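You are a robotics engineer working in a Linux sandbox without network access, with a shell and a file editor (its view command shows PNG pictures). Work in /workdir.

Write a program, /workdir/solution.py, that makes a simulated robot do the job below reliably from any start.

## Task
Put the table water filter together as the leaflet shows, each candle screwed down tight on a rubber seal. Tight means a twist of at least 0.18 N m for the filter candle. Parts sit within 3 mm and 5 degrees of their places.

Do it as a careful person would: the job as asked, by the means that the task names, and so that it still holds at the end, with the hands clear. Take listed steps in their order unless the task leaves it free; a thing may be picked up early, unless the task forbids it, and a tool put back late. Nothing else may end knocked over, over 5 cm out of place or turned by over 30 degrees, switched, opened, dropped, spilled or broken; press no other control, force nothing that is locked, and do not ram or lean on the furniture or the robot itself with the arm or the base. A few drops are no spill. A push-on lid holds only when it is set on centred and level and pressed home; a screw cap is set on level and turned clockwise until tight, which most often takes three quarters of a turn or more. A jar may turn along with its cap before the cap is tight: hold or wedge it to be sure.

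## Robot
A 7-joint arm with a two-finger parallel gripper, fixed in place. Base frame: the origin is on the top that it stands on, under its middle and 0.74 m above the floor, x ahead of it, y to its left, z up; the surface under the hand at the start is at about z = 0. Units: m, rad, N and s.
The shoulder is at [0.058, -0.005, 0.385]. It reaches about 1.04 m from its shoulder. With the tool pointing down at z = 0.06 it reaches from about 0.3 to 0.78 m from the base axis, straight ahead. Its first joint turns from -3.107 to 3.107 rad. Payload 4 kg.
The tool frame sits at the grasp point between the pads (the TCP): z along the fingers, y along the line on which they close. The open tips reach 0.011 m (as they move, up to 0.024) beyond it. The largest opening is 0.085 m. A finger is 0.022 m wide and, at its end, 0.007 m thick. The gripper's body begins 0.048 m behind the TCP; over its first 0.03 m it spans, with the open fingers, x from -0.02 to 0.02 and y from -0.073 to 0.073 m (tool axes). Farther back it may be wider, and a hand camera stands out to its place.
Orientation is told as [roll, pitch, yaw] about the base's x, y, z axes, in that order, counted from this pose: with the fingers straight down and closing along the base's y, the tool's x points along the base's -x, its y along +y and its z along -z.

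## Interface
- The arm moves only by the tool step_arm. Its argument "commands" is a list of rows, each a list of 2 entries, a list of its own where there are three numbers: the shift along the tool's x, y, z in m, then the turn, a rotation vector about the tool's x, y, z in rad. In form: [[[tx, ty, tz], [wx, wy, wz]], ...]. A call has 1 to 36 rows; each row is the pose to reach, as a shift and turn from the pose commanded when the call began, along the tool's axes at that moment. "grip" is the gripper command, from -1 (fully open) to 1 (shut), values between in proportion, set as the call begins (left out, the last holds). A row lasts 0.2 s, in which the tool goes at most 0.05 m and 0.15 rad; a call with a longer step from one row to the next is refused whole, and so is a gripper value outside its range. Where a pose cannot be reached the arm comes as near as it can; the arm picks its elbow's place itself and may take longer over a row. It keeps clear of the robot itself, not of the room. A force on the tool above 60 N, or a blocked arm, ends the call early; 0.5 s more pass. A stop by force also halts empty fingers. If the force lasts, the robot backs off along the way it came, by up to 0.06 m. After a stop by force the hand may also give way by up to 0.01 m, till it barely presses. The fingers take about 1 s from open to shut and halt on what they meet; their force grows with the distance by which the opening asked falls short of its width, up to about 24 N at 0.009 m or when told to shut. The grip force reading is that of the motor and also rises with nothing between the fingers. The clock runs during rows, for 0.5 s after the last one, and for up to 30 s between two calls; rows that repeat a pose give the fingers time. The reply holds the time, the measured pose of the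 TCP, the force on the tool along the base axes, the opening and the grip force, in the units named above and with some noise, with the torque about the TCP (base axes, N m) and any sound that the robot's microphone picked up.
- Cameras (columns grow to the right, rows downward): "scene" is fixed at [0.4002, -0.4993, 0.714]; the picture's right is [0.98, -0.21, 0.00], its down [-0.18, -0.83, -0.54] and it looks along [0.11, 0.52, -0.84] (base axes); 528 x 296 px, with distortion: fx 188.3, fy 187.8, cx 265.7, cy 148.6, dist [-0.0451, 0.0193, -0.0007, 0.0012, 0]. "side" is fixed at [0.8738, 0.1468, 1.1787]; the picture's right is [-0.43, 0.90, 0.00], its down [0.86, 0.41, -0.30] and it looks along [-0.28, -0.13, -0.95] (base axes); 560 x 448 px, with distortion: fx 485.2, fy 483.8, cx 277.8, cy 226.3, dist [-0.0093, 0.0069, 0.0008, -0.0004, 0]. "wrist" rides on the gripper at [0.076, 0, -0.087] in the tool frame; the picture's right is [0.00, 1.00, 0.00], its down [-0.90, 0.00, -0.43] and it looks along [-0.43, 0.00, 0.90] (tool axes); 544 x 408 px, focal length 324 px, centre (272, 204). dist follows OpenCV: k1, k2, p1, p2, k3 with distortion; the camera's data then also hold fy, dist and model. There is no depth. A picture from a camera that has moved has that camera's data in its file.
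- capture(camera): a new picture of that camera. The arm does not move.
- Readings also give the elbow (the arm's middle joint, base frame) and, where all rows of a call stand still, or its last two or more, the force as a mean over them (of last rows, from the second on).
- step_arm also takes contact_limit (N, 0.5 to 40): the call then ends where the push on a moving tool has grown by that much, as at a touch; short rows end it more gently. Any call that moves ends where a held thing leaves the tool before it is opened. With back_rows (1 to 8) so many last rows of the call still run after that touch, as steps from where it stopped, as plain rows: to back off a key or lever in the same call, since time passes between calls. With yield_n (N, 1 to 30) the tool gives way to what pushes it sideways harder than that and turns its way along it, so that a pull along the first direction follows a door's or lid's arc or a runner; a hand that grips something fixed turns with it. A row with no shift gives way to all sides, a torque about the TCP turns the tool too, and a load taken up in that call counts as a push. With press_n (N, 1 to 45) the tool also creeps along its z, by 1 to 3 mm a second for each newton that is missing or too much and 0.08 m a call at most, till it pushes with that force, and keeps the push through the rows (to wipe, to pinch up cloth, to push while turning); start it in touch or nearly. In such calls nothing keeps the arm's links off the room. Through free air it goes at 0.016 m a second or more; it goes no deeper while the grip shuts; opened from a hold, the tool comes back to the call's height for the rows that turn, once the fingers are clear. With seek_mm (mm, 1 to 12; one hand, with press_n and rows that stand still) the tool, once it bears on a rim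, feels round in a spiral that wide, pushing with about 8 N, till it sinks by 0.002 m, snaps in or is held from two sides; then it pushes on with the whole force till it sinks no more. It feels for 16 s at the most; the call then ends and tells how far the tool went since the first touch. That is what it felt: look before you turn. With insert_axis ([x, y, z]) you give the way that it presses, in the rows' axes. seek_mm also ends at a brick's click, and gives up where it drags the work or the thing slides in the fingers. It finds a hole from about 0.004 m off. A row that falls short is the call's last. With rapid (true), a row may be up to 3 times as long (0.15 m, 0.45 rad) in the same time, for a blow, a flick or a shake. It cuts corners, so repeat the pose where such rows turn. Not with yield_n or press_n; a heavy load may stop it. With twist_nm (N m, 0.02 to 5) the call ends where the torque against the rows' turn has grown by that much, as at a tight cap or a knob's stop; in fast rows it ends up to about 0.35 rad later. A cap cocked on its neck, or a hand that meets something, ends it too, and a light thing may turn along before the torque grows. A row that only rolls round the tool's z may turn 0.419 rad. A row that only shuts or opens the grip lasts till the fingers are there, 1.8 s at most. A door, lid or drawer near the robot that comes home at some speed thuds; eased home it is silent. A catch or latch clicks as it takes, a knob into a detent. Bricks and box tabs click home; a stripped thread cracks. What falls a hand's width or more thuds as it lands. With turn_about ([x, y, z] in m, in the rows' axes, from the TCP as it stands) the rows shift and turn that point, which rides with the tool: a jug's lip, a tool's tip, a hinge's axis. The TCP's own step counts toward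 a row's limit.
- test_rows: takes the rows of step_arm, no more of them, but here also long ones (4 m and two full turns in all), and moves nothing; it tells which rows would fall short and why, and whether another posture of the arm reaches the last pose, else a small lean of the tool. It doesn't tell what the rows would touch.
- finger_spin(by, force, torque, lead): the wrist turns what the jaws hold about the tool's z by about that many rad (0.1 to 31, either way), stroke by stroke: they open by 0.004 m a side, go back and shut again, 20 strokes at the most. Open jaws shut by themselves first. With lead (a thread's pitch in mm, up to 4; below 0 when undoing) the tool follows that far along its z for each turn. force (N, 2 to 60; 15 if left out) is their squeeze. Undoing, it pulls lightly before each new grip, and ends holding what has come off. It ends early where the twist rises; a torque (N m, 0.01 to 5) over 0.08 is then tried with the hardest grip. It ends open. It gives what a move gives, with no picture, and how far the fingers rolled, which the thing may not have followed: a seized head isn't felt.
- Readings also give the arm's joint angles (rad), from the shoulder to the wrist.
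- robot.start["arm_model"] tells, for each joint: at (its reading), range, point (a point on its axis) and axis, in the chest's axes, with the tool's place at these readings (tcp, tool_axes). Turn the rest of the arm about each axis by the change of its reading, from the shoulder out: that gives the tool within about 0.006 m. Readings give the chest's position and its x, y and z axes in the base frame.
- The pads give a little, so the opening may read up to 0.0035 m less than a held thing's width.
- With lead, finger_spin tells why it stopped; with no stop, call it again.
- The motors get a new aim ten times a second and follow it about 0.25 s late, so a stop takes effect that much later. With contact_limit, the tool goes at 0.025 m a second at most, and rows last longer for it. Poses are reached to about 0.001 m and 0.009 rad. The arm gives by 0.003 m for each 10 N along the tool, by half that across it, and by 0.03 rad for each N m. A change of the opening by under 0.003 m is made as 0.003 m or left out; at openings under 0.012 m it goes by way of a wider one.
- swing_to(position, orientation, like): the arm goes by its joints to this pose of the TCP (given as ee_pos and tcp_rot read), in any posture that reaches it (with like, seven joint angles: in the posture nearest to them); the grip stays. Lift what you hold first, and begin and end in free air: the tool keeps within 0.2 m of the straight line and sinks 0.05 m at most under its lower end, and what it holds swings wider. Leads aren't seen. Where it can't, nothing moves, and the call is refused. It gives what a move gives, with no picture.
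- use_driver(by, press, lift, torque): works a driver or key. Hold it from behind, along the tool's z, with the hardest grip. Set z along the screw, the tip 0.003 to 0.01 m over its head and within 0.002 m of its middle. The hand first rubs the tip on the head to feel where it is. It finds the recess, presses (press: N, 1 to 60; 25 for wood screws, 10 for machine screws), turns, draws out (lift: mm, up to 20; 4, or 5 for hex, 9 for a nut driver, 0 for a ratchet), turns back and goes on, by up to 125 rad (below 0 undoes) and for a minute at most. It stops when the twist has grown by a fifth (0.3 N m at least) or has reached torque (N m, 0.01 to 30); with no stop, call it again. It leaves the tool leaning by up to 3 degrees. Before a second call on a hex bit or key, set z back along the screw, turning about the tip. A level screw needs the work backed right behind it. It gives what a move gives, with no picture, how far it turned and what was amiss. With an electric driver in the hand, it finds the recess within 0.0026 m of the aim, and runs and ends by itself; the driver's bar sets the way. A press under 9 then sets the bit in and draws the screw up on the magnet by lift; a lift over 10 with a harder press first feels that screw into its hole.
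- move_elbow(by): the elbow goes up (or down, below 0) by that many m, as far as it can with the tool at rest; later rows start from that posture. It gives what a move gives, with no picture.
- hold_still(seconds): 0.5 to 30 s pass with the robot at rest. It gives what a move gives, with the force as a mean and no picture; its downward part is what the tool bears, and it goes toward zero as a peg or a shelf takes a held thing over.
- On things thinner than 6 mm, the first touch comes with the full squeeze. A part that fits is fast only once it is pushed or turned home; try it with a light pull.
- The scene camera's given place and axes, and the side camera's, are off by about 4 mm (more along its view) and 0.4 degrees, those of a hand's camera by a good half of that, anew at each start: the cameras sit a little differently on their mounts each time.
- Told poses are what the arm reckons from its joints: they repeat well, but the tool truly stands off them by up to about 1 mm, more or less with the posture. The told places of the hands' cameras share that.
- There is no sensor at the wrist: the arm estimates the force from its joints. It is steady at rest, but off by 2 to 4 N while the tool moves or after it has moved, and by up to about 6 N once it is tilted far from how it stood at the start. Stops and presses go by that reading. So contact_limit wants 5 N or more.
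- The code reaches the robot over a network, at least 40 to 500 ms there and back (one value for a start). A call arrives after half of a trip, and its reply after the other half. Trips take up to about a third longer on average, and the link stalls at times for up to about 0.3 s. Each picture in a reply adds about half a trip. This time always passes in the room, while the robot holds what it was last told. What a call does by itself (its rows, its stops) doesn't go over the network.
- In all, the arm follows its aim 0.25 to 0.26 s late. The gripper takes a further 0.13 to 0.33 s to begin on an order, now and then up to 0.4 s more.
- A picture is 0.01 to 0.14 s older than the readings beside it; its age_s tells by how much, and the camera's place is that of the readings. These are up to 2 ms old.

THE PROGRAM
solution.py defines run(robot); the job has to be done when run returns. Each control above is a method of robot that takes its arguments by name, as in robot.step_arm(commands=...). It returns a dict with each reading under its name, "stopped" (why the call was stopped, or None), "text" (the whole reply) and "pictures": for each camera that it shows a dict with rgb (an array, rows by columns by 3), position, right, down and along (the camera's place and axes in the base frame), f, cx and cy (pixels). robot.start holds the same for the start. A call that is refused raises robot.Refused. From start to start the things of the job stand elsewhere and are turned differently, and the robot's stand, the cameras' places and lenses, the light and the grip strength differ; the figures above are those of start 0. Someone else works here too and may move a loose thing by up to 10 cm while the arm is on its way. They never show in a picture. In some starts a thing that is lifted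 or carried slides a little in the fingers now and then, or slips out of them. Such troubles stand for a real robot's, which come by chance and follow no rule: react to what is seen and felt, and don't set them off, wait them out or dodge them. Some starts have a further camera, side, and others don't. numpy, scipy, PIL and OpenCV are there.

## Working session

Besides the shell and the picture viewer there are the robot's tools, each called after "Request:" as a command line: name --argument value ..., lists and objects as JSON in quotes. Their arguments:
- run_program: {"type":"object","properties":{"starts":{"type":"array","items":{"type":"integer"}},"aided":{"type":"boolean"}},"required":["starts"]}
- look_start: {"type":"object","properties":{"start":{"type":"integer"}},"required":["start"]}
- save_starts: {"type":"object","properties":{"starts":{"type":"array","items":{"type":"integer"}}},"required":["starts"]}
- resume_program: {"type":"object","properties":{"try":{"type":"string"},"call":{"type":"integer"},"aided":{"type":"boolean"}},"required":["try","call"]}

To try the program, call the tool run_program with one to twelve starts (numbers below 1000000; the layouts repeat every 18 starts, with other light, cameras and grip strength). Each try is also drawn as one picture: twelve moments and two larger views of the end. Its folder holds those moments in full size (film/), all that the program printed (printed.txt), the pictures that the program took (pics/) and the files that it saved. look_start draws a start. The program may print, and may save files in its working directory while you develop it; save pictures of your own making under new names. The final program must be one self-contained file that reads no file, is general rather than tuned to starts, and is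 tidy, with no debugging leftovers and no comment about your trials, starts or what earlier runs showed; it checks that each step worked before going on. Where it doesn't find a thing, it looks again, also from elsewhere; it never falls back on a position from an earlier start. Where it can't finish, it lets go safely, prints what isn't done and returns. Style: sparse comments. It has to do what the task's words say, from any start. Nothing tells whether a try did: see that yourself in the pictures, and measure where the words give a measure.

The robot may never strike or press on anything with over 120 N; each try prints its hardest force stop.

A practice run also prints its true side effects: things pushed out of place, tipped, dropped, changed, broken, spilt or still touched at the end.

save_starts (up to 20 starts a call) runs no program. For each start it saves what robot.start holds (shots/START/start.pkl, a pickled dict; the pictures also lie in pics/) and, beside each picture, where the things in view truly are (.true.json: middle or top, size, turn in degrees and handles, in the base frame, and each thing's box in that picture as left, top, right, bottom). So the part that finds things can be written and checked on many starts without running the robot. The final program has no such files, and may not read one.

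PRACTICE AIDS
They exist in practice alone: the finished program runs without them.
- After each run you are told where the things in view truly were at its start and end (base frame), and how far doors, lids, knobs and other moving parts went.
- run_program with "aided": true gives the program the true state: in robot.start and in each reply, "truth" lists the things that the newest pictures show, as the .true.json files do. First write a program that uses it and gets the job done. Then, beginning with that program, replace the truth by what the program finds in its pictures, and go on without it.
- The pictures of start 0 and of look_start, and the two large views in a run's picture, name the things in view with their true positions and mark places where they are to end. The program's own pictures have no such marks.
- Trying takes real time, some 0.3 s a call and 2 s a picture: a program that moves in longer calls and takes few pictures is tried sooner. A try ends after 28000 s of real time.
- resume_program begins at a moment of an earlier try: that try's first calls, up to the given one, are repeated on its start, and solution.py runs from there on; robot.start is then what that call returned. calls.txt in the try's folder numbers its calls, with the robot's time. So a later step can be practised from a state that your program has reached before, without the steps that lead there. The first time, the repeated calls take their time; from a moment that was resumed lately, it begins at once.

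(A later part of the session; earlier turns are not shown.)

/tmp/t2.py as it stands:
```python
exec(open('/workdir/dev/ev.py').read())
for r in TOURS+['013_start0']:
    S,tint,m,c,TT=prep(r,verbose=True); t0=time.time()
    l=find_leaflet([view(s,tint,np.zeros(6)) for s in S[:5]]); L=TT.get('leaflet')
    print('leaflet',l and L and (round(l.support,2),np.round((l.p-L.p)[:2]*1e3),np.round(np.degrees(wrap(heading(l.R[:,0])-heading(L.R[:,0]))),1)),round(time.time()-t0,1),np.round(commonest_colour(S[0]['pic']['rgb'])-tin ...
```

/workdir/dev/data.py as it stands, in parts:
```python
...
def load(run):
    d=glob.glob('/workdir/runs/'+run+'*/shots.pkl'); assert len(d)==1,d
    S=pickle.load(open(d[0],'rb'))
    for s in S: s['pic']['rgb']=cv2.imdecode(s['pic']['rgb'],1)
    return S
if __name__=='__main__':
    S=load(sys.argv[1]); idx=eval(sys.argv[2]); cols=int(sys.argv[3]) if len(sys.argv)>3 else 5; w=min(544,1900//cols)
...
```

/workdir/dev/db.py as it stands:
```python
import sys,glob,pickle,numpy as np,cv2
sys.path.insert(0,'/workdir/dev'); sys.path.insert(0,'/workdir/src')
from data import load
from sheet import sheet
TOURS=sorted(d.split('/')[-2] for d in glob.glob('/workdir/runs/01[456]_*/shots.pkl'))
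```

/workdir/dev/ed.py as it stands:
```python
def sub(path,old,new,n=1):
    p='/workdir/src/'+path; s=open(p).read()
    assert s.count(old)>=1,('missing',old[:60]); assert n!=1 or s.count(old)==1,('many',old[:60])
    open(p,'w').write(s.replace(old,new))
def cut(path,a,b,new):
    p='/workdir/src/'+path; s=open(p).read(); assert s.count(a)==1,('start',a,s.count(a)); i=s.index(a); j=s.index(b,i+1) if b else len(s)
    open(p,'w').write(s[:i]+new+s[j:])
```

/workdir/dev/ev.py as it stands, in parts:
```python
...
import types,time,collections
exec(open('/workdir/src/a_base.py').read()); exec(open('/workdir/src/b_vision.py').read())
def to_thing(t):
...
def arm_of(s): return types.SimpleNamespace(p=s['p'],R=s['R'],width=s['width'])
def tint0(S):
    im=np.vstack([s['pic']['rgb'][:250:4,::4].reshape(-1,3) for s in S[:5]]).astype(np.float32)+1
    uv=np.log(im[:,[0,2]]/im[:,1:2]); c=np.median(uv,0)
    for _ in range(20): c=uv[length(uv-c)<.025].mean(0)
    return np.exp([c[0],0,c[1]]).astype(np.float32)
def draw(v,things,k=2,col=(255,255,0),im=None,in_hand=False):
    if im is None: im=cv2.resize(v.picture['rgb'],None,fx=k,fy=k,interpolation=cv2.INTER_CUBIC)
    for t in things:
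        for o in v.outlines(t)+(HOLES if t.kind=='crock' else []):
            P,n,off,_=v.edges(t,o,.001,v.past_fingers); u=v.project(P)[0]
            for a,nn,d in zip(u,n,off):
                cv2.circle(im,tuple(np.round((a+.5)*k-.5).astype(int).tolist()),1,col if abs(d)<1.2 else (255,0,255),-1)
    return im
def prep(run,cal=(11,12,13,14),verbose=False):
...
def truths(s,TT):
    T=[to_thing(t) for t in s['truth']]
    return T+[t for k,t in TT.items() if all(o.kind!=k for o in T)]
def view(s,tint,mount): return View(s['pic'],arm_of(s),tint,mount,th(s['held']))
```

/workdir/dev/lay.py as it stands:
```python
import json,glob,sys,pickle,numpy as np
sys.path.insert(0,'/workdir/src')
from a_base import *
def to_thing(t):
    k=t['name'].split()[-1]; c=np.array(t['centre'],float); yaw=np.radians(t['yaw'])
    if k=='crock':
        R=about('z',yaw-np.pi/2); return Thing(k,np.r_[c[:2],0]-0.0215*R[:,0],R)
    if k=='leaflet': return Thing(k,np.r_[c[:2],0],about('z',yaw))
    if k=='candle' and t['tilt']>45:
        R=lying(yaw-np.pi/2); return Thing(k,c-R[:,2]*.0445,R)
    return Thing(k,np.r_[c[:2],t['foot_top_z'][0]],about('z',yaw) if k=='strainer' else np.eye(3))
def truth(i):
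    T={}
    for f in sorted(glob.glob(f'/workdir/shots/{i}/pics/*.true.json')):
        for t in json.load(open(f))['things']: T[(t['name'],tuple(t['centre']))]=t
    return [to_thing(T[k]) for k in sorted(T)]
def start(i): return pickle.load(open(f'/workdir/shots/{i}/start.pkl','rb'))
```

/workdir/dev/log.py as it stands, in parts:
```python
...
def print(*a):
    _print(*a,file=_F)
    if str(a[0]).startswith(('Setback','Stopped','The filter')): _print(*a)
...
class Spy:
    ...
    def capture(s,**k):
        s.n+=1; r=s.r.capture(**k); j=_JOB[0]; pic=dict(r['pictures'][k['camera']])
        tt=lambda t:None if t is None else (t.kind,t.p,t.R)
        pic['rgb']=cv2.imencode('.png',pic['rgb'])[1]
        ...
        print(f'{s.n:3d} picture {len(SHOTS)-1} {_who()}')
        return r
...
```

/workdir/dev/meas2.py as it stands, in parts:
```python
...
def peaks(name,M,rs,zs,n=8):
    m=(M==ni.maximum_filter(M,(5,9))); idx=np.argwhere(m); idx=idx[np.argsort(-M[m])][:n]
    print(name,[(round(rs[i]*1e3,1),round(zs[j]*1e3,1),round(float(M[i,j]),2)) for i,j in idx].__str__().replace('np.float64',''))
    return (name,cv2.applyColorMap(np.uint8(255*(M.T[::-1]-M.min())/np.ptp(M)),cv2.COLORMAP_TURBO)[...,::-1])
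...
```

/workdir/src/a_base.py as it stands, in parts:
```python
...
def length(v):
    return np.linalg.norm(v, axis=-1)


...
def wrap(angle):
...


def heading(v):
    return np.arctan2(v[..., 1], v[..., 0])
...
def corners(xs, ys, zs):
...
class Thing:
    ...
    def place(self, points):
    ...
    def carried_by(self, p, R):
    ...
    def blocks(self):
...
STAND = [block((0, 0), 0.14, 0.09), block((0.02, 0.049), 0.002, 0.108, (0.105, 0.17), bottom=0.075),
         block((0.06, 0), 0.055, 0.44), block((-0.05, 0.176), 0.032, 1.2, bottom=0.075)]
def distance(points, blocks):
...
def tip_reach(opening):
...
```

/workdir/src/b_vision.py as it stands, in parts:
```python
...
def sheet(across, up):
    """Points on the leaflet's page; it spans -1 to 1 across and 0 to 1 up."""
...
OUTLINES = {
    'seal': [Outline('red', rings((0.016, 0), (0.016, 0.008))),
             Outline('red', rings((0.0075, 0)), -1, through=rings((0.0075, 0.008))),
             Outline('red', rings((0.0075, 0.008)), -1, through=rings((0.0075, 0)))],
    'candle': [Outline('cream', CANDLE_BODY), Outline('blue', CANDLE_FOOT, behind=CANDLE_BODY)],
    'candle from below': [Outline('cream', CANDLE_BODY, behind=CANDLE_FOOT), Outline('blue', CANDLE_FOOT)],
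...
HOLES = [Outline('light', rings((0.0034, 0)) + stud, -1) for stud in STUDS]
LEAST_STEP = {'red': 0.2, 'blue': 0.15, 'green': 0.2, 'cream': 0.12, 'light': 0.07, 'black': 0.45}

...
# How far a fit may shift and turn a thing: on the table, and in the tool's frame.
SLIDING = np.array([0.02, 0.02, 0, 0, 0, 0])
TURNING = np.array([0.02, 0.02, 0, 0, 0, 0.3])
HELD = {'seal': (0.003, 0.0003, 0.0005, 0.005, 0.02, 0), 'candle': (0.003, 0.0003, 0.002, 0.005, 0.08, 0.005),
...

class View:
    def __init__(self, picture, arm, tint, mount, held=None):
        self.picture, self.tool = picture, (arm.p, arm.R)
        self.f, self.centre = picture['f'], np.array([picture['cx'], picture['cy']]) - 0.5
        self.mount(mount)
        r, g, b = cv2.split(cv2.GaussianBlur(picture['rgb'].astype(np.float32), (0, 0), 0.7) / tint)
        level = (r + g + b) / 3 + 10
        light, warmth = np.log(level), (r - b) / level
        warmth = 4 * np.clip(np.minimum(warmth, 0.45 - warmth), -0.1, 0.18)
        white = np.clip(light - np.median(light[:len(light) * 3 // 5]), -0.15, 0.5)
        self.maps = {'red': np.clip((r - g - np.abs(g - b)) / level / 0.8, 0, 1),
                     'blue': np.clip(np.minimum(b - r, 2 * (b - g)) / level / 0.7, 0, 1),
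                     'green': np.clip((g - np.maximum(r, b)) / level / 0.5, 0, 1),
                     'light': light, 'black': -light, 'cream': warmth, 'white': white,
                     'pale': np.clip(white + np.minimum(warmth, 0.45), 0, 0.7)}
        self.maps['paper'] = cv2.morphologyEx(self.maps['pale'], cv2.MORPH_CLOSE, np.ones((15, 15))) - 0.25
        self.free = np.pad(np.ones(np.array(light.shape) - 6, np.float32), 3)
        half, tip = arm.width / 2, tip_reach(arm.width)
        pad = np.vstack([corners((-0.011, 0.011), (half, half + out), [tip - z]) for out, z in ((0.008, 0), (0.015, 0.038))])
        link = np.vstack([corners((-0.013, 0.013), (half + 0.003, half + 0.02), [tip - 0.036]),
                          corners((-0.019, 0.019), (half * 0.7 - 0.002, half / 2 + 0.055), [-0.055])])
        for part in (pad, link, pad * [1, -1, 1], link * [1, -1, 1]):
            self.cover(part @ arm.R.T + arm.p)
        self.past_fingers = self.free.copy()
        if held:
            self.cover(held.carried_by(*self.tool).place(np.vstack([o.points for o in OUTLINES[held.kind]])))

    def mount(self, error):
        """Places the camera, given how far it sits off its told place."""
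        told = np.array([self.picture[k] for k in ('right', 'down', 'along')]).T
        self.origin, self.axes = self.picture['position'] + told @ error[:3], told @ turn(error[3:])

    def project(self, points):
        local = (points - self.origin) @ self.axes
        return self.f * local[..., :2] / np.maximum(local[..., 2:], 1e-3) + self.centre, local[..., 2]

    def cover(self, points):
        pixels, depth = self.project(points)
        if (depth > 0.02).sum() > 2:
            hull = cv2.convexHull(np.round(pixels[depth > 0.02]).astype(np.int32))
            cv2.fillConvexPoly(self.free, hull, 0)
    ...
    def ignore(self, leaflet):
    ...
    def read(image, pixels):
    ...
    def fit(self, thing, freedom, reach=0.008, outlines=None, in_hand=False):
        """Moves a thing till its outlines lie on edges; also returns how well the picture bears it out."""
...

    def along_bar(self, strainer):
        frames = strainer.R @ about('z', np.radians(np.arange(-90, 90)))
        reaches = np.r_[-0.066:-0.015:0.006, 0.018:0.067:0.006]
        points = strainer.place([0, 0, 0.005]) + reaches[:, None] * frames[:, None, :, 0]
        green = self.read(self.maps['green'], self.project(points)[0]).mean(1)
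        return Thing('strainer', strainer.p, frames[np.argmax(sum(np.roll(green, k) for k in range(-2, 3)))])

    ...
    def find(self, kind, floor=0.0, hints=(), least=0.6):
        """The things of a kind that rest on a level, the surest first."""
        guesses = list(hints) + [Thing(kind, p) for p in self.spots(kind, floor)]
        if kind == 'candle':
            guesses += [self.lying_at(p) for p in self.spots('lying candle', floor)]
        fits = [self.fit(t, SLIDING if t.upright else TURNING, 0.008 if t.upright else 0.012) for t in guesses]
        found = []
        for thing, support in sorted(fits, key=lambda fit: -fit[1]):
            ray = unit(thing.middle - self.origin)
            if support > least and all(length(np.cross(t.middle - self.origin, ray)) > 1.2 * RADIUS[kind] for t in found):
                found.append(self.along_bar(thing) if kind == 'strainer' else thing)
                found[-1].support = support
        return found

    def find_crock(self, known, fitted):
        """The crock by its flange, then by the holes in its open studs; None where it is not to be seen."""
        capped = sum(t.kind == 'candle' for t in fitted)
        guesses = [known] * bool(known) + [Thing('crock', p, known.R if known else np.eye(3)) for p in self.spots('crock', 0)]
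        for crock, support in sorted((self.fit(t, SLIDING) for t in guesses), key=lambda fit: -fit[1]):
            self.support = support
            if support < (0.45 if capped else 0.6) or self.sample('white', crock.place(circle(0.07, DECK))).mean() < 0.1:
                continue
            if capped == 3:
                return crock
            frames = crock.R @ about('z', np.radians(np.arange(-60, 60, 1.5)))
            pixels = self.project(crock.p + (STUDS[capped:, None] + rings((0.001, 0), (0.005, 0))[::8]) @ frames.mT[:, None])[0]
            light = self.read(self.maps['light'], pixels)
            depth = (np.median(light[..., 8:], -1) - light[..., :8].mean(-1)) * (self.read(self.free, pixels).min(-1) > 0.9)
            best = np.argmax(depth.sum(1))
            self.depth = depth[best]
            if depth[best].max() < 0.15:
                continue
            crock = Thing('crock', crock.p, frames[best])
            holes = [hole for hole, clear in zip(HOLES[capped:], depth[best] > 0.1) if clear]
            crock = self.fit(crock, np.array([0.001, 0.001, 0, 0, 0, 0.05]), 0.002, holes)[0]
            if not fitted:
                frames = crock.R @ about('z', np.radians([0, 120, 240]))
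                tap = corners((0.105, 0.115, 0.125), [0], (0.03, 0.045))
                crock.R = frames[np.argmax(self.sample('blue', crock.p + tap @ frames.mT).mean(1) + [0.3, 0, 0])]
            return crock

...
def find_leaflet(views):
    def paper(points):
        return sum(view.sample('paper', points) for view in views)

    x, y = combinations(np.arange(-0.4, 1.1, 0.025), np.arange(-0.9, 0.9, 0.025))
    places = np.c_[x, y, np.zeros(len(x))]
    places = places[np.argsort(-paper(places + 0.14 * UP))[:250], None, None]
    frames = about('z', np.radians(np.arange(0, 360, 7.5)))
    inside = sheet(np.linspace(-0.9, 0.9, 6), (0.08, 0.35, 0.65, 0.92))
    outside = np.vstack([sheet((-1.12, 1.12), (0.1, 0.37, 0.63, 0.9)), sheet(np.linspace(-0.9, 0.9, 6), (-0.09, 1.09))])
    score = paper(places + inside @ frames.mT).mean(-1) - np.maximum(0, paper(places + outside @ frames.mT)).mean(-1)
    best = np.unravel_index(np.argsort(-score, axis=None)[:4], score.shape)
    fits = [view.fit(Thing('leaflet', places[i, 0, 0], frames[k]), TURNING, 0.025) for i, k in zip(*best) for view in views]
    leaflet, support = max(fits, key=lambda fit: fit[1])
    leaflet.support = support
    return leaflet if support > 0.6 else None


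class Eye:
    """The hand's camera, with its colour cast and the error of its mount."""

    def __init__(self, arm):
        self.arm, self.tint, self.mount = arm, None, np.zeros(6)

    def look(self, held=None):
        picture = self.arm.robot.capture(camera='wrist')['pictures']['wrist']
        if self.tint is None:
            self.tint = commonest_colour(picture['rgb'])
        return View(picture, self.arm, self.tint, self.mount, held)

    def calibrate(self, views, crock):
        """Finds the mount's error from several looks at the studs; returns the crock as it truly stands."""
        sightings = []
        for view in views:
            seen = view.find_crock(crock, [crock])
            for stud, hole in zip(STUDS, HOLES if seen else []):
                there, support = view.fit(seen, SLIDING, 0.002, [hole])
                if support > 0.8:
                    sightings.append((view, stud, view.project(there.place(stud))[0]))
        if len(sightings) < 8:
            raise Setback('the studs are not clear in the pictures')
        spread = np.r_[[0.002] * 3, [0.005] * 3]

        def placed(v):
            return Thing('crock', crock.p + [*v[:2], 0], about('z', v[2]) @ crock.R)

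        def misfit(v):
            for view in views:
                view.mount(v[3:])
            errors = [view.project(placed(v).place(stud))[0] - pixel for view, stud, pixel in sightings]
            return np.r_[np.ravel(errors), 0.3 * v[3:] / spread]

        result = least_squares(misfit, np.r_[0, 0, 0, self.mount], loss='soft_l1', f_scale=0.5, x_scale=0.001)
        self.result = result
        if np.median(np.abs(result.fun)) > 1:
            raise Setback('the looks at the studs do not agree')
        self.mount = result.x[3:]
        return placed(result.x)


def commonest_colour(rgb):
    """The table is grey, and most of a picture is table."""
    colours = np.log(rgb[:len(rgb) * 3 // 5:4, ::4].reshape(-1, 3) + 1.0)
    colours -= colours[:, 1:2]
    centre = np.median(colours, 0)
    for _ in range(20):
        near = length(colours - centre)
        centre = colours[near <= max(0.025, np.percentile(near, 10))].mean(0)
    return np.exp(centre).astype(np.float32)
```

View /tmp/a.png

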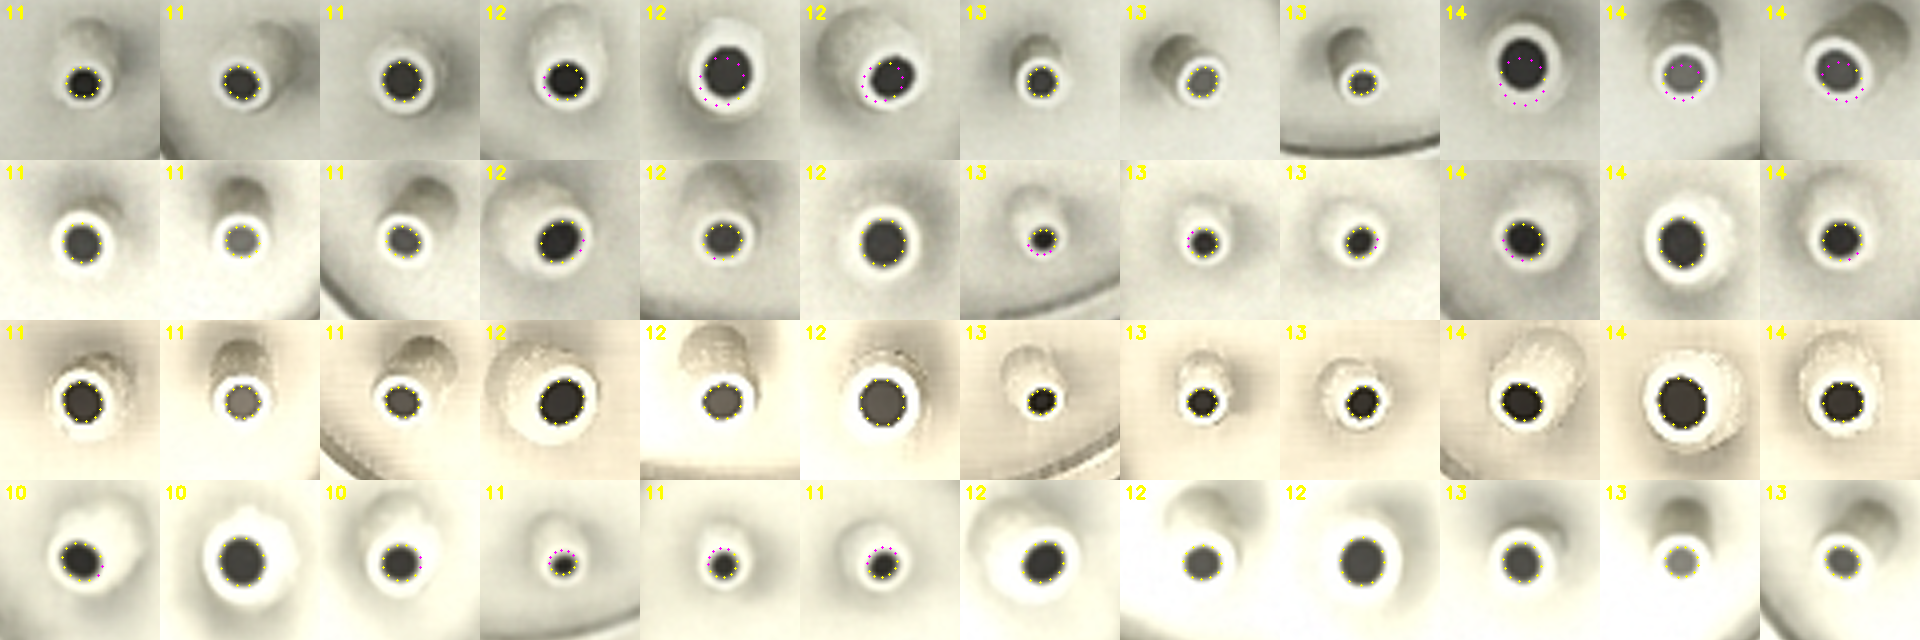

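```bash
cd /workdir && python3 - <<'E'
import sys; sys.path.insert(0,'dev')
from ed import *
sub('b_vision.py',"""'light': light, 'black': -light, 'cream': warmth, 'white': white,""","""'light': level / 160, 'black': np.maximum(0, 1 - level / 160), 'cream': warmth, 'white': white,""")
sub('b_vision.py',"""'light': 0.07, 'black': 0.45}""","""'light': 0.06, 'black': 0.12}""")
sub('b_vision.py',"""SLIDING = np.array([0.02, 0.02, 0, 0, 0, 0])
TURNING = np.array([0.02, 0.02, 0, 0, 0, 0.3])""","""SLIDING = np.array([0.02, 0.02, 0, 0, 0, 0])
TURNING = np.array([0.02, 0.02, 0, 0, 0, 0.3])""")
sub('b_vision.py',"""    def along_bar(self, strainer):""","""    def settle(self, guess, reach=0.008):
        \"\"\"Fits a thing that rests on a level; the camera's height is in some doubt.\"\"\"
        turns = guess.kind == 'leaflet' or not guess.upright
        thing, support = self.fit(guess, np.array([0.02, 0.02, self.doubt, 0, 0, 0.3 * turns]), reach)
        rise = abs(thing.p[2] - guess.p[2])
        return Thing(guess.kind, np.r_[thing.p[:2], guess.p[2]], thing.R), support * (rise < 0.003 + 3 * self.doubt)

    def along_bar(self, strainer):""")
sub('b_vision.py',"self.fit(t, SLIDING if t.upright else TURNING, 0.008 if t.upright else 0.012)","self.settle(t, 0.008 if t.upright else 0.012)")
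sub('b_vision.py',"(self.fit(t, SLIDING) for t in guesses)","map(self.settle, guesses)")
sub('b_vision.py',"view.fit(Thing('leaflet', places[i, 0, 0], frames[k]), TURNING, 0.025)","view.settle(Thing('leaflet', places[i, 0, 0], frames[k]), 0.025)")
sub('b_vision.py',"        self.mount(mount)\n","        self.mount(mount)\n        self.doubt = 0.0005 if mount.any() else 0.002\n")
E
python3 /tmp/t2.py | sed 's/np.float64//g;s/array//g'
```

```text
014_start19 n 12 rms 0.16 mount [-1.   0.6  2.9  3.   0.2  0.7] crock err [0.  0.3] -0.1 leaflet ((0.73), ([2., 0.]), (0.4)) 0.4 [ 0.038 -0.096] 
014_start27 n 12 rms 0.1 mount [ 0.3  1.4 -1.2  1.7  1.4  4. ] crock err [-0.3 -1.1] -0.1 leaflet ((0.77), ([-4.,  1.]), (-0.4)) 0.3 [-0.001  0.003] 
014_start29 n 12 rms 0.15 mount [ 0.8 -2.8 -3.1 -1.3 -1.  -1.6] crock err [-0.4 -0.1] 0.3 leaflet ((0.99), ([-5.,  3.]), (0.1)) 0.3 [-0.002  0.005] 
015_start18 n 12 rms 0.09 mount [ 0.3  2.5 -5.8  2.4  1.1 -0.7] crock err [-0.5 -0.4] -0.1 leaflet ((0.93), ([0., 2.]), (-0.6)) 0.3 [-0.002  0.004] 
015_start20 n 12 rms 0.08 mount [-1.3  0.2 -5.  -1.4  1.4  2.3] crock err [0.7 0. ] -0.3 leaflet ((0.89), ([2., 1.]), (-0.4)) 0.3 [-0.001  0.003] 
015_start21 n 12 rms 0.2 mount [ 1.6  0.  -6.4 -2.1 -1.1  2.1] crock err [ 0.4 -1.1] -0.1 leaflet ((0.7), ([4., 0.]), (-0.4)) 0.3 [-0.001  0.003] 
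015_start22 n 12 rms 0.12 mount [-2.2  1.4 -2.7  3.3  2.2 -1.6] crock err [-0.5 -0.5] 0.1 leaflet ((0.92), ([-2.,  1.]), (-0.1)) 0.3 [ 0.036 -0.084] 
015_start23 n 12 rms 0.18 mount [-3.1  0.3 -2.   1.5 -0.   1.1] crock err [-0.5  0.1] -0.0 leaflet ((0.69), ([-3.,  0.]), (0.3)) 0.3 [-0.001  0.003] 
015_start24 n 12 rms 0.21 mount [ 2.1  0.  -2.7 -3.5  3.1  6.5] crock err [-0.  -0.1] 0.2 leaflet ((0.86), ([5., 3.]), (0.4)) 0.3 [ 0.035 -0.082] 
015_start25 n 12 rms 0.14 mount [ 1.5  0.9  0.6 -2.4 -3.   6.1] crock err [ 1.  -0.3] -0.1 leaflet ((0.97), ([ 4., -1.]), (0.5)) 0.3 [ 0.036 -0.082] 
015_start26 n 12 rms 0.13 mount [-2.2 -0.9 -0.9 -0.1 -2.9 -2.2] crock err [ 0.2 -0.1] 0.3 leaflet ((0.84), ([-2.,  1.]), (0.5)) 0.3 [-0.001  0.003] 
016_start28 n 12 rms 0.19 mount [ 0.8  1.1  0.6 -0.5  2.8 -0.3] crock err [-0.3  0. ] -0.1 leaflet None 0.3 [ 0.001 -0.005] 
016_start30 n 12 rms 0.14 mount [ 0.4 -1.8  3.3 -1.3  0.2  1.2] crock err [-0.7 -0.7] 0.0 leaflet ((0.89), ([-2.,  2.]), (0.1)) 0.3 [ 0.033 -0.086] 
016_start31 n 12 rms 0.23 mount [ 0.1 -1.6 -4.4 -1.6  2.2 -1.6] crock err [ 0.1 -0.8] 0.2 leaflet ((0.95), ([1., 3.]), (0.2)) 0.3 [ 0.038 -0.078] 
016_start32 n 12 rms 0.12 mount [ 1.8 -0.5  1.1 -3.1 -5.  -0.6] crock err [-0.3  0. ] 0.0 leaflet None 0.3 [-0.     0.002] 
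016_start33 n 12 rms 0.19 mount [ 0.5  2.5  6.5  2.3  0.5 -0.8] crock err [-0.2 -0.1] -0.1 leaflet ((0.94), ([-0.,  2.]), (0.2)) 0.4 [ 0.039 -0.082] 
016_start34 n 12 rms 0.1 mount [ 0.1 -0.3 -6.4 -3.5  2.3 -3.1] crock err [-0.2  0.5] -0.0 leaflet ((0.92), ([2., 2.]), (-0.7)) 0.4 [ 0.03  -0.081] 
016_start35 n 12 rms 0.17 mount [ 1.4  0.7 -3.8 -0.6 -1.4 -0.8] crock err [-0.5  0.6] 0.0 leaflet ((0.94), ([-0.,  0.]), (0.2)) 0.4 [-0.     0.003] 
013_start0 n 12 rms 0.09 mount [-0.4  1.8  1.   1.6 -1.6 -4.6] crock err [-0.6 -0.5] 0.2 leaflet ((0.93), ([-3.,  1.]), (-0.3)) 0.4 [-0.     0.003] 
```

```bash
cd /workdir && cat > /tmp/t4.py <<'E'
exec(open('/workdir/dev/ev.py').read())
ims=[]
for r in TOURS:
    S=load(r); tint=tint0(S); im=cv2.imread(f"/workdir/runs/{r}/pics/000_wrist.png")[...,::-1]
    print(np.round(commonest_colour(im)-tint,3)[::2],end=' '); ims.append((r,im))
for r in ('016_start28','016_start32'):
    S,tint,m,c,TT=prep(r); L=TT['leaflet']; print(r,L.p,heading(L.R[:,0]))
    for i in (0,1,2,3,9,10):
        v=view(S[i],tint,np.zeros(6)); t,sup=v.settle(L,.02); print(i,round(sup,2),hasattr(v,'last') and (v.last['shares'],v.last['seen'])); ims.append((str(i),draw(v,[t],1)))
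__import__('sheet').sheet(ims,6,320,240,'/tmp/a.png')
E
python3 /tmp/t4.py | sed 's/np.float64//g'
```

```text
[ 0.002 -0.003] [ 0.005 -0.013] [ 0.002 -0.007] [ 0.003 -0.009] [0.001 0.   ] [ 0.004 -0.01 ] [ 0.006 -0.014] [-0.002  0.004] [ 0.039 -0.072] [ 0.002 -0.003] [ 0.003 -0.005] [ 0.004 -0.003] [ 0.003 -0.008] [ 0.002 -0.006] [ 0.004 -0.006] [ 0.003 -0.004] [ 0.004 -0.009] [-0.002  0.005] 016_start28 [ 0.304 -0.556  0.   ] 2.321287905152458
0 0.85 ([(0.9789473684210527)], 0.465)
1 0.51 ([(1.0)], 0.11)
2 0.0 False
3 0.0 False
9 0.63 ([(0.9622641509433962)], 0.255)
10 0.6 ([(1.0)], 0.205)
016_start32 [ 0.398 -0.538  0.   ] 2.2689280275926285
0 0.0 False
1 0.0 False
2 0.56 ([(1.0)], 0.155)
3 0.71 ([(0.8795180722891566)], 0.405)
9 0.76 ([(0.9404761904761905)], 0.41)
10 0.54 ([(0.9047619047619048)], 0.2)
```

View /tmp/a.png

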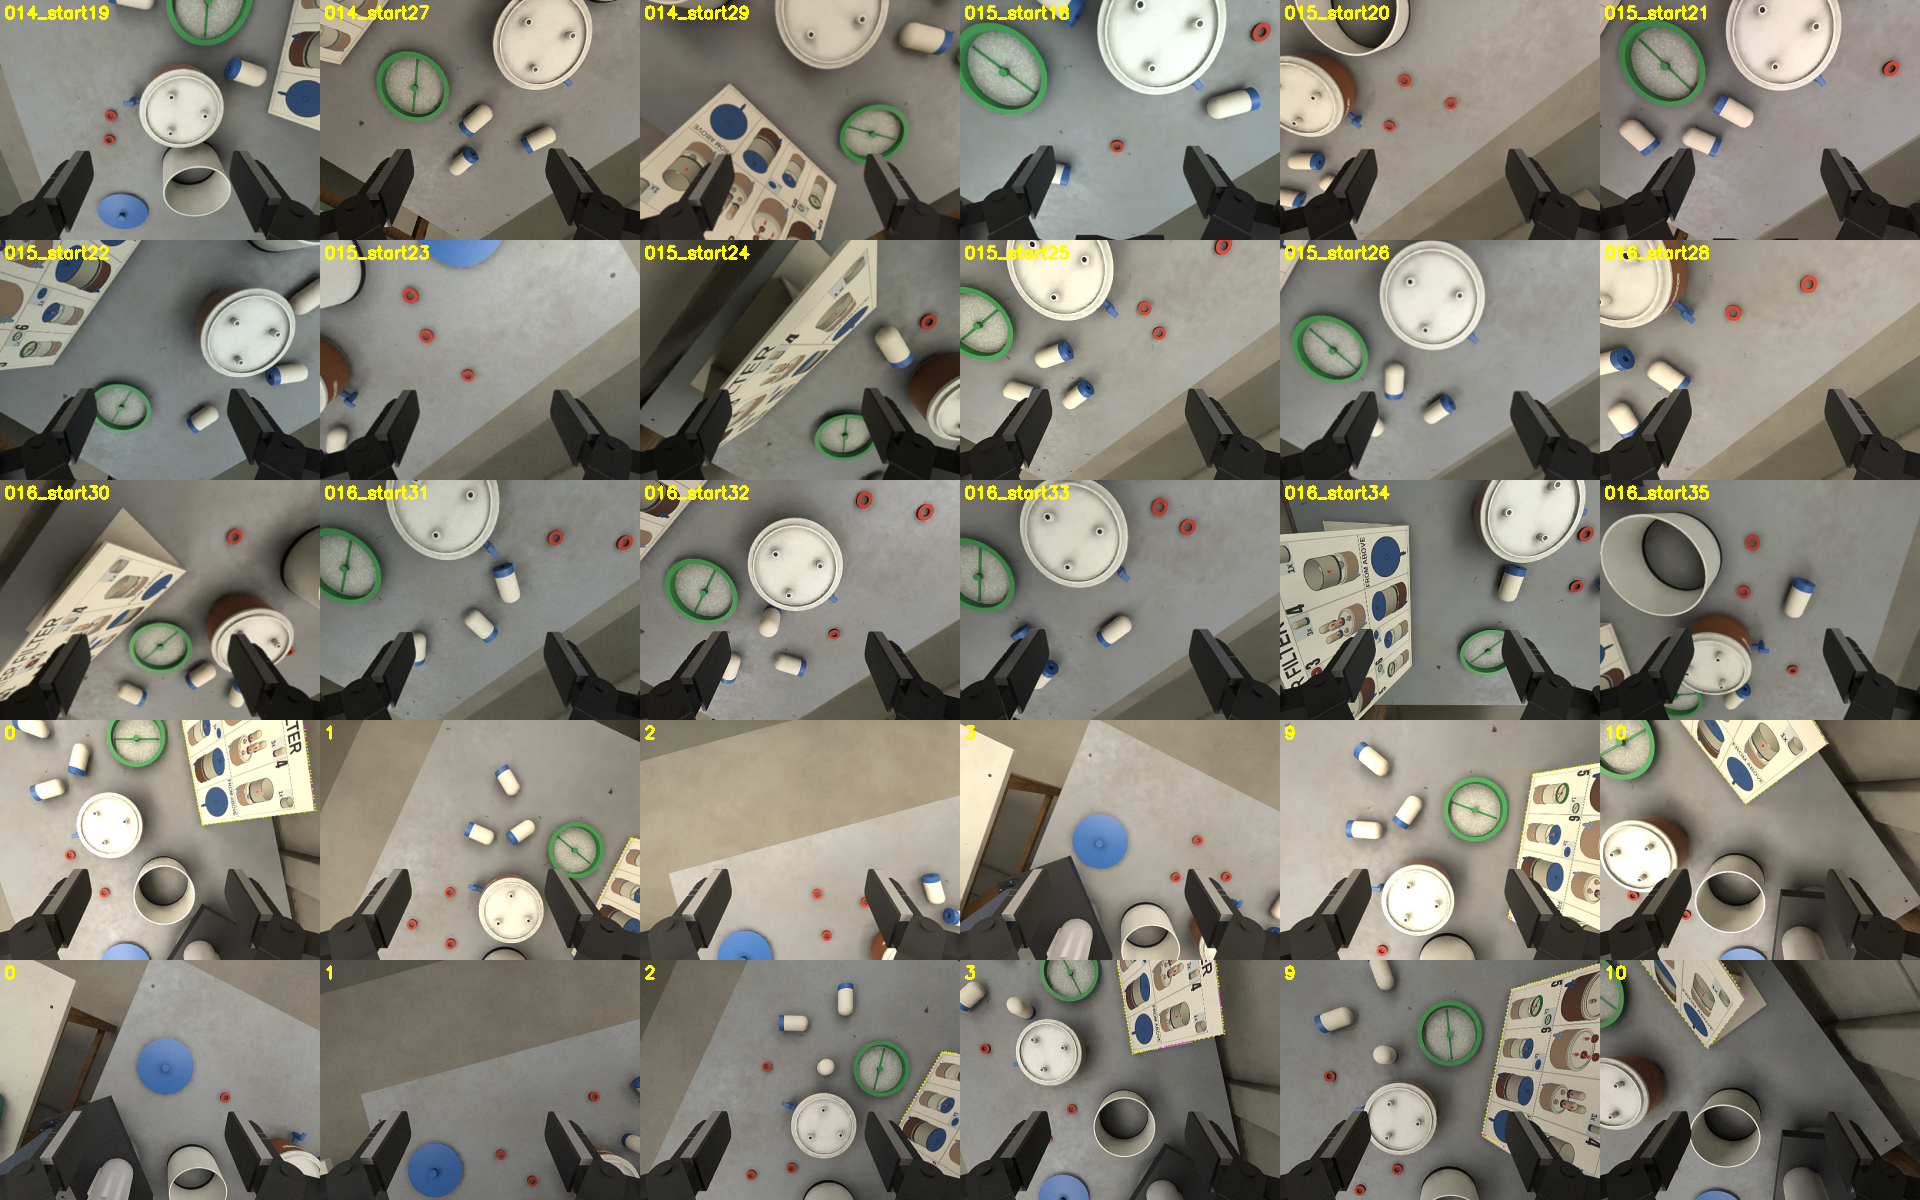

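```bash
cd /workdir && python3 - <<'E'
import sys; sys.path.insert(0,'dev')
from ed import *
cut('b_vision.py','class View:','    def mount(self, error):','''class View:
    def __init__(self, picture, arm, tint, mount, held=None):
        self.picture, self.tool = picture, (arm.p, arm.R)
        self.f, self.centre = picture['f'], np.array([picture['cx'], picture['cy']]) - 0.5
        self.rgb = cv2.GaussianBlur(picture['rgb'].astype(np.float32), (0, 0), 0.7)
        self.doubt = 0.0005 if mount.any() else 0.002
        self.mount(mount)
        self.balance(tint)
        self.free = np.pad(np.ones(np.array(self.rgb.shape[:2]) - 6, np.float32), 3)
        half, tip = arm.width / 2, tip_reach(arm.width)
        pad = np.vstack([corners((-0.011, 0.011), (half, half + out), [tip - z]) for out, z in ((0.008, 0), (0.015, 0.038))])
        link = np.vstack([corners((-0.013, 0.013), (half + 0.003, half + 0.02), [tip - 0.036]),
                          corners((-0.019, 0.019), (half * 0.7 - 0.002, half / 2 + 0.055), [-0.055])])
        for part in (pad, link, pad * [1, -1, 1], link * [1, -1, 1]):
            self.cover(part @ arm.R.T + arm.p)
        self.past_fingers = self.free.copy()
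        if held:
            self.cover(held.carried_by(*self.tool).place(np.vstack([o.points for o in OUTLINES[held.kind]])))

    def balance(self, tint):
        r, g, b = cv2.split(self.rgb / np.float32(tint))
        level = (r + g + b) / 3 + 10
        warmth = (r - b) / level
        warmth = 4 * np.clip(np.minimum(warmth, 0.45 - warmth), -0.1, 0.18)
        white = np.clip(np.log(level / np.median(level[:len(level) * 3 // 5])), -0.15, 0.5)
        pale = np.clip(white + np.minimum(warmth, 0.45), 0, 0.7)
        self.maps = {'red': np.clip((r - g - np.abs(g - b)) / level / 0.8, 0, 1),
                     'blue': np.clip(np.minimum(b - r, 2 * (b - g)) / level / 0.7, 0, 1),
                     'green': np.clip((g - np.maximum(r, b)) / level / 0.5, 0, 1),
                     'light': level / 160, 'black': np.maximum(0, 1 - level / 160), 'cream': warmth, 'white': white,
                     'pale': pale, 'paper': cv2.morphologyEx(pale * (white > 0.05), cv2.MORPH_CLOSE, np.ones((21, 21))) - 0.2}

''')
cut('b_vision.py','class Eye:','    def calibrate(','''class Eye:
    """The hand's camera, with its colour cast and the error of its mount."""

    def __init__(self, arm):
        self.arm, self.tint, self.mount = arm, np.ones(3), np.zeros(6)

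    def look(self, held=None):
        picture = self.arm.robot.capture(camera='wrist')['pictures']['wrist']
        return View(picture, self.arm, self.tint, self.mount, held)

    def balance(self, views):
        """Takes the colour cast from the grey table."""
        table, colours = corners(np.arange(0.25, 0.7, 0.01), np.arange(-0.25, 0.35, 0.01), [0]), []
        for view in views:
            pixels = view.project(table)[0]
            columns, rows = pixels[view.read(view.free, pixels) > 0.9].astype(int).T
            colours.append(view.rgb[rows, columns] + 1)
        colours = np.vstack(colours)
        self.tint = np.median(colours / colours[:, 1:2], 0)
        for view in views:
            view.balance(self.tint)

''')
cut('b_vision.py','\n\ndef commonest_colour',None,'')
sub('b_vision.py','[:250], None, None]','[:500], None, None]')
sub('b_vision.py','axis=None)[:4], score.shape)','axis=None)[:10], score.shape)')
s=open('dev/ev.py').read(); a=s.index('def tint0'); b=s.index('def draw')
open('dev/ev.py','w').write(s[:a]+'''def tint0(S):
    e=Eye(None); e.balance([View(s['pic'],arm_of(s),np.ones(3),np.zeros(6)) for s in S[:5]]); return e.tint
'''+s[b:])
E
cat > /tmp/t2.py <<'E'
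exec(open('/workdir/dev/ev.py').read())
for r in TOURS+['013_start0']:
    S,tint,m,c,TT=prep(r); t0=time.time()
    l=find_leaflet([view(s,tint,np.zeros(6)) for s in S[:5]]); L=TT.get('leaflet')
    print(r,np.round(tint,3),'leaflet',l and L and (round(l.support,2),np.round((l.p-L.p)[:2]*1e3),np.round(np.degrees(wrap(heading(l.R[:,0])-heading(L.R[:,0]))),1)),round(time.time()-t0,1))
E
python3 /tmp/t2.py | sed 's/np.float64//g;s/array//g'
cat > dev/evall.py <<'E'
exec(open('/workdir/dev/ev.py').read())
from multiprocessing import Pool
cv2.setNumThreads(1)
KINDS=sys.argv[1].split(',')
def one(r):
    S,tint,m,c,TT=prep(r); out=[]
    for i,s in enumerate(S):
        if s['held'] or s['fitted']: continue
        surv='calibrate' not in s['who'] and i<15
        v=view(s,tint,np.zeros(6) if i<15 else m); T=truths(s,TT); v.ignore(TT.get('leaflet'))
        for k in KINDS:
            if k=='crock':
                F=[t for t in [v.find_crock(None,[])] if t]
                for t in F: t.support=v.support
            else: F=v.find(k,least=.35)
            used=set()
            for t in [t for t in T if t.kind==k]:
                P=t.place(np.vstack([o.points for o in OUTLINES[k][:2]]))[::7]; u=v.project(P)[0]
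                B=STAND+[b for o in T if o is not t for b in o.blocks()]
                ray=P[:,None]+np.linspace(.02,1,40)[:,None]*(v.origin-P)[:,None]
                vis=((v.read(v.free,u)>.9)&(distance(ray,B).min(1)>0)).mean()
                f=min(F,key=lambda f:length(f.middle-t.middle),default=None)
                if f and length(f.middle-t.middle)<.012 and f.upright==t.upright:
                    used.add(id(f)); ang=np.degrees(np.arccos(min(1,f.R[:,2]@t.R[:,2])))
                    if k=='crock': ang=np.degrees(abs(wrap(heading(f.R[:,0])-heading(t.R[:,0]))))
                    if k=='strainer': ang=np.degrees(abs(wrap(2*(heading(f.R[:,0])-heading(t.R[:,0])))))/2
                    out.append((r,i,k,'hit',vis,f.support,length((f.middle-t.middle)[:2])*1e3,ang,length(t.middle-v.origin),t.middle))
                elif vis>.3: out.append((r,i,k,'miss',vis,0,0,0,length(t.middle-v.origin),t.middle))
            out+=[(r,i,k,'false',0,f.support,0,0,length(f.middle-v.origin),f.middle) for f in F if id(f) not in used]
    return out
if __name__=='__main__':
    with Pool(2) as p: O=sum(p.map(one,TOURS),[])
    pickle.dump(O,open('/tmp/O.pkl','wb')); q=lambda a:np.round(np.percentile(a,[5,50,95,100]),2) if len(a) else None
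    for k in KINDS:
        K=[o for o in O if o[2]==k]; H=[o for o in K if o[3]=='hit']
        print(k,'well seen:',sum(o[4]>.85 for o in K),'found>.6:',sum(o[4]>.85 and o[5]>.6 for o in H),'| partly:',sum(.5<o[4]<=.85 for o in K),sum(.5<o[4]<=.85 and o[5]>.6 for o in H))
        print('   err survey',q([o[6] for o in H if o[1]<15 and o[5]>.6]),'near',q([o[6] for o in H if o[1]>=15 and o[5]>.6 and o[8]<.3 and o[4]>.6]),'ang',q([o[7] for o in H if o[5]>.6]),'support',q([o[5] for o in H if o[4]>.85]))
        print('   false',[(o[0][-2:],o[1],round(float(o[5]),2)) for o in sorted(K,key=lambda o:-o[5]) if o[3]=='false'][:12])
        print('   missed',[(o[0][-2:],o[1],round(float(o[5]),2)) for o in K if o[4]>.85 and o[5]<=.6][:24])
E
time python3 dev/evall.py seal,candle,drum,strainer,lid,crock
```

```text
014_start19 [0.998 1.    0.929] leaflet ((0.74), ([2., 0.]), (0.4)) 0.8
014_start27 [1.045 1.    0.915] leaflet ((0.96), ([-3.,  3.]), (-0.4)) 0.8
014_start29 [1.047 1.    0.91 ] leaflet ((0.94), ([-5.,  3.]), (0.0)) 0.7
015_start18 [0.957 1.    0.974] leaflet ((0.93), ([1., 3.]), (-0.4)) 0.7
015_start20 [1.056 1.    0.909] leaflet ((0.95), ([ 3., -2.]), (-0.3)) 0.8
015_start21 [1.06  1.    0.966] leaflet ((0.97), ([-0.,  1.]), (-0.3)) 0.7
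015_start22 [0.955 1.    0.983] leaflet ((0.93), ([-2.,  1.]), (-0.1)) 0.6
015_start23 [1.002 1.    0.956] leaflet ((0.65), ([-3.,  1.]), (0.3)) 0.7
015_start24 [0.997 1.    0.929] leaflet ((0.86), ([5., 3.]), (0.4)) 0.8
015_start25 [1.016 1.    0.923] leaflet ((0.97), ([ 4., -1.]), (0.5)) 0.7
015_start26 [1.006 1.    0.962] leaflet ((0.84), ([-2.,  1.]), (0.5)) 0.7
016_start28 [1.039 1.    0.922] leaflet ((0.86), ([-329.,  879.]), (91.8)) 0.7
016_start30 [1.028 1.    0.922] leaflet ((0.89), ([-2.,  2.]), (0.1)) 0.7
016_start31 [0.986 1.    0.955] leaflet ((0.95), ([2., 3.]), (0.3)) 0.7
016_start32 [1.01  1.    0.964] leaflet ((0.71), ([-1., -2.]), (-0.1)) 0.8
016_start33 [1.002 1.    0.957] leaflet ((0.95), ([-0.,  2.]), (0.2)) 0.7
016_start34 [0.988 1.    0.951] leaflet ((0.79), ([2., 2.]), (-0.6)) 0.8
016_start35 [1.013 1.    0.917] leaflet ((0.8), ([0., 2.]), (0.2)) 0.9
013_start0 [1.001 1.    0.946] leaflet ((0.93), ([-3.,  1.]), (-0.3)) 0.7
seal well seen: 542 found>.6: 536 | partly: 36 34
   err survey [0.81 2.71 6.   7.65] near [0.24 0.87 2.09 3.36] ang [0. 0. 0. 0.] support [0.78 1.   1.   1.  ]
   false [('25', 20, 0.64), ('22', 15, 0.35)]
   missed [('19', 19, 0.6), ('19', 20, 0.0), ('29', 13, 0.57), ('29', 23, 0.59), ('18', 21, 0.55), ('26', 5, 0.43)]
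candle well seen: 436 found>.6: 357 | partly: 119 49
   err survey [0.61 2.83 5.77 7.53] near [0.31 1.23 3.28 5.12] ang [0.03 0.35 1.39 3.01] support [0.62 0.94 1.   1.  ]
   false [('30', 18, 0.97), ('19', 0, 0.8), ('24', 0, 0.71), ('18', 8, 0.6), ('18', 0, 0.59), ('34', 1, 0.56), ('26', 13, 0.56), ('21', 5, 0.55), ('24', 21, 0.54), ('28', 9, 0.54), ('34', 1, 0.53), ('32', 26, 0.52)]
   missed [('19', 0, 0.0), ('19', 13, 0.0), ('19', 16, 0.0), ('19', 17, 0.0), ('19', 18, 0.0), ('19', 19, 0.0), ('19', 19, 0.46), ('19', 20, 0.4), ('27', 7, 0.0), ('27', 18, 0.0), ('27', 19, 0.0), ('27', 20, 0.0), ('27', 21, 0.0), ('27', 21, 0.0), ('29', 7, 0.0), ('29', 13, 0.0), ('18', 9, 0.0), ('18', 11, 0.0), ('18', 17, 0.39), ('18', 18, 0.35), ('20', 3, 0.5), ('20', 9, 0.0), ('20', 19, 0.0), ('21', 3, 0.0)]
drum well seen: 70 found>.6: 31 | partly: 70 10
   err survey [0.75 2.89 4.91 6.98] near None ang [0. 0. 0. 0.] support [0.4  0.76 0.91 0.98]
   false []
   missed [('19', 1, 0.0), ('19', 21, 0.0), ('27', 7, 0.0), ('27', 13, 0.0), ('27', 23, 0.0), ('29', 23, 0.0), ('18', 0, 0.48), ('18', 5, 0.0), ('18', 7, 0.0), ('20', 5, 0.49), ('20', 7, 0.0), ('20', 13, 0.0), ('20', 23, 0.0), ('21', 23, 0.0), ('22', 0, 0.43), ('22', 7, 0.0), ('22', 23, 0.0), ('23', 23, 0.0), ('24', 23, 0.0), ('25', 7, 0.35), ('25', 13, 0.0), ('25', 23, 0.0), ('26', 7, 0.44), ('26', 23, 0.0)]
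strainer well seen: 91 found>.6: 78 | partly: 83 65
   err survey [0.7  2.69 5.25 8.72] near [0.27 0.94 1.66 1.73] ang [ 0.  0.  4. 87.] support [0.54 0.77 0.93 1.  ]
   false []
   missed [('27', 25, 0.58), ('29', 25, 0.6), ('18', 25, 0.58), ('20', 26, 0.52), ('21', 25, 0.54), ('22', 21, 0.57), ('22', 22, 0.49), ('25', 25, 0.55), ('28', 25, 0.54), ('30', 25, 0.59), ('31', 25, 0.56), ('32', 25, 0.54), ('33', 25, 0.54)]
lid well seen: 84 found>.6: 82 | partly: 31 30
   err survey [0.79 2.76 6.06 7.35] near [0.14 0.53 1.61 1.9 ] ang [0. 0. 0. 0.] support [0.98 1.   1.   1.  ]
   false []
   missed [('19', 19, 0.0), ('19', 20, 0.0)]
crock well seen: 113 found>.6: 113 | partly: 56 49
   err survey [0.59 2.22 5.04 7.81] near None ang [2.0000e-02 1.6000e-01 1.1989e+02 1.2080e+02] support [1. 1. 1. 1.]
   false []
   missed []
real	2m25.986s
user	4m45.454s
sys	0m2.130s
```

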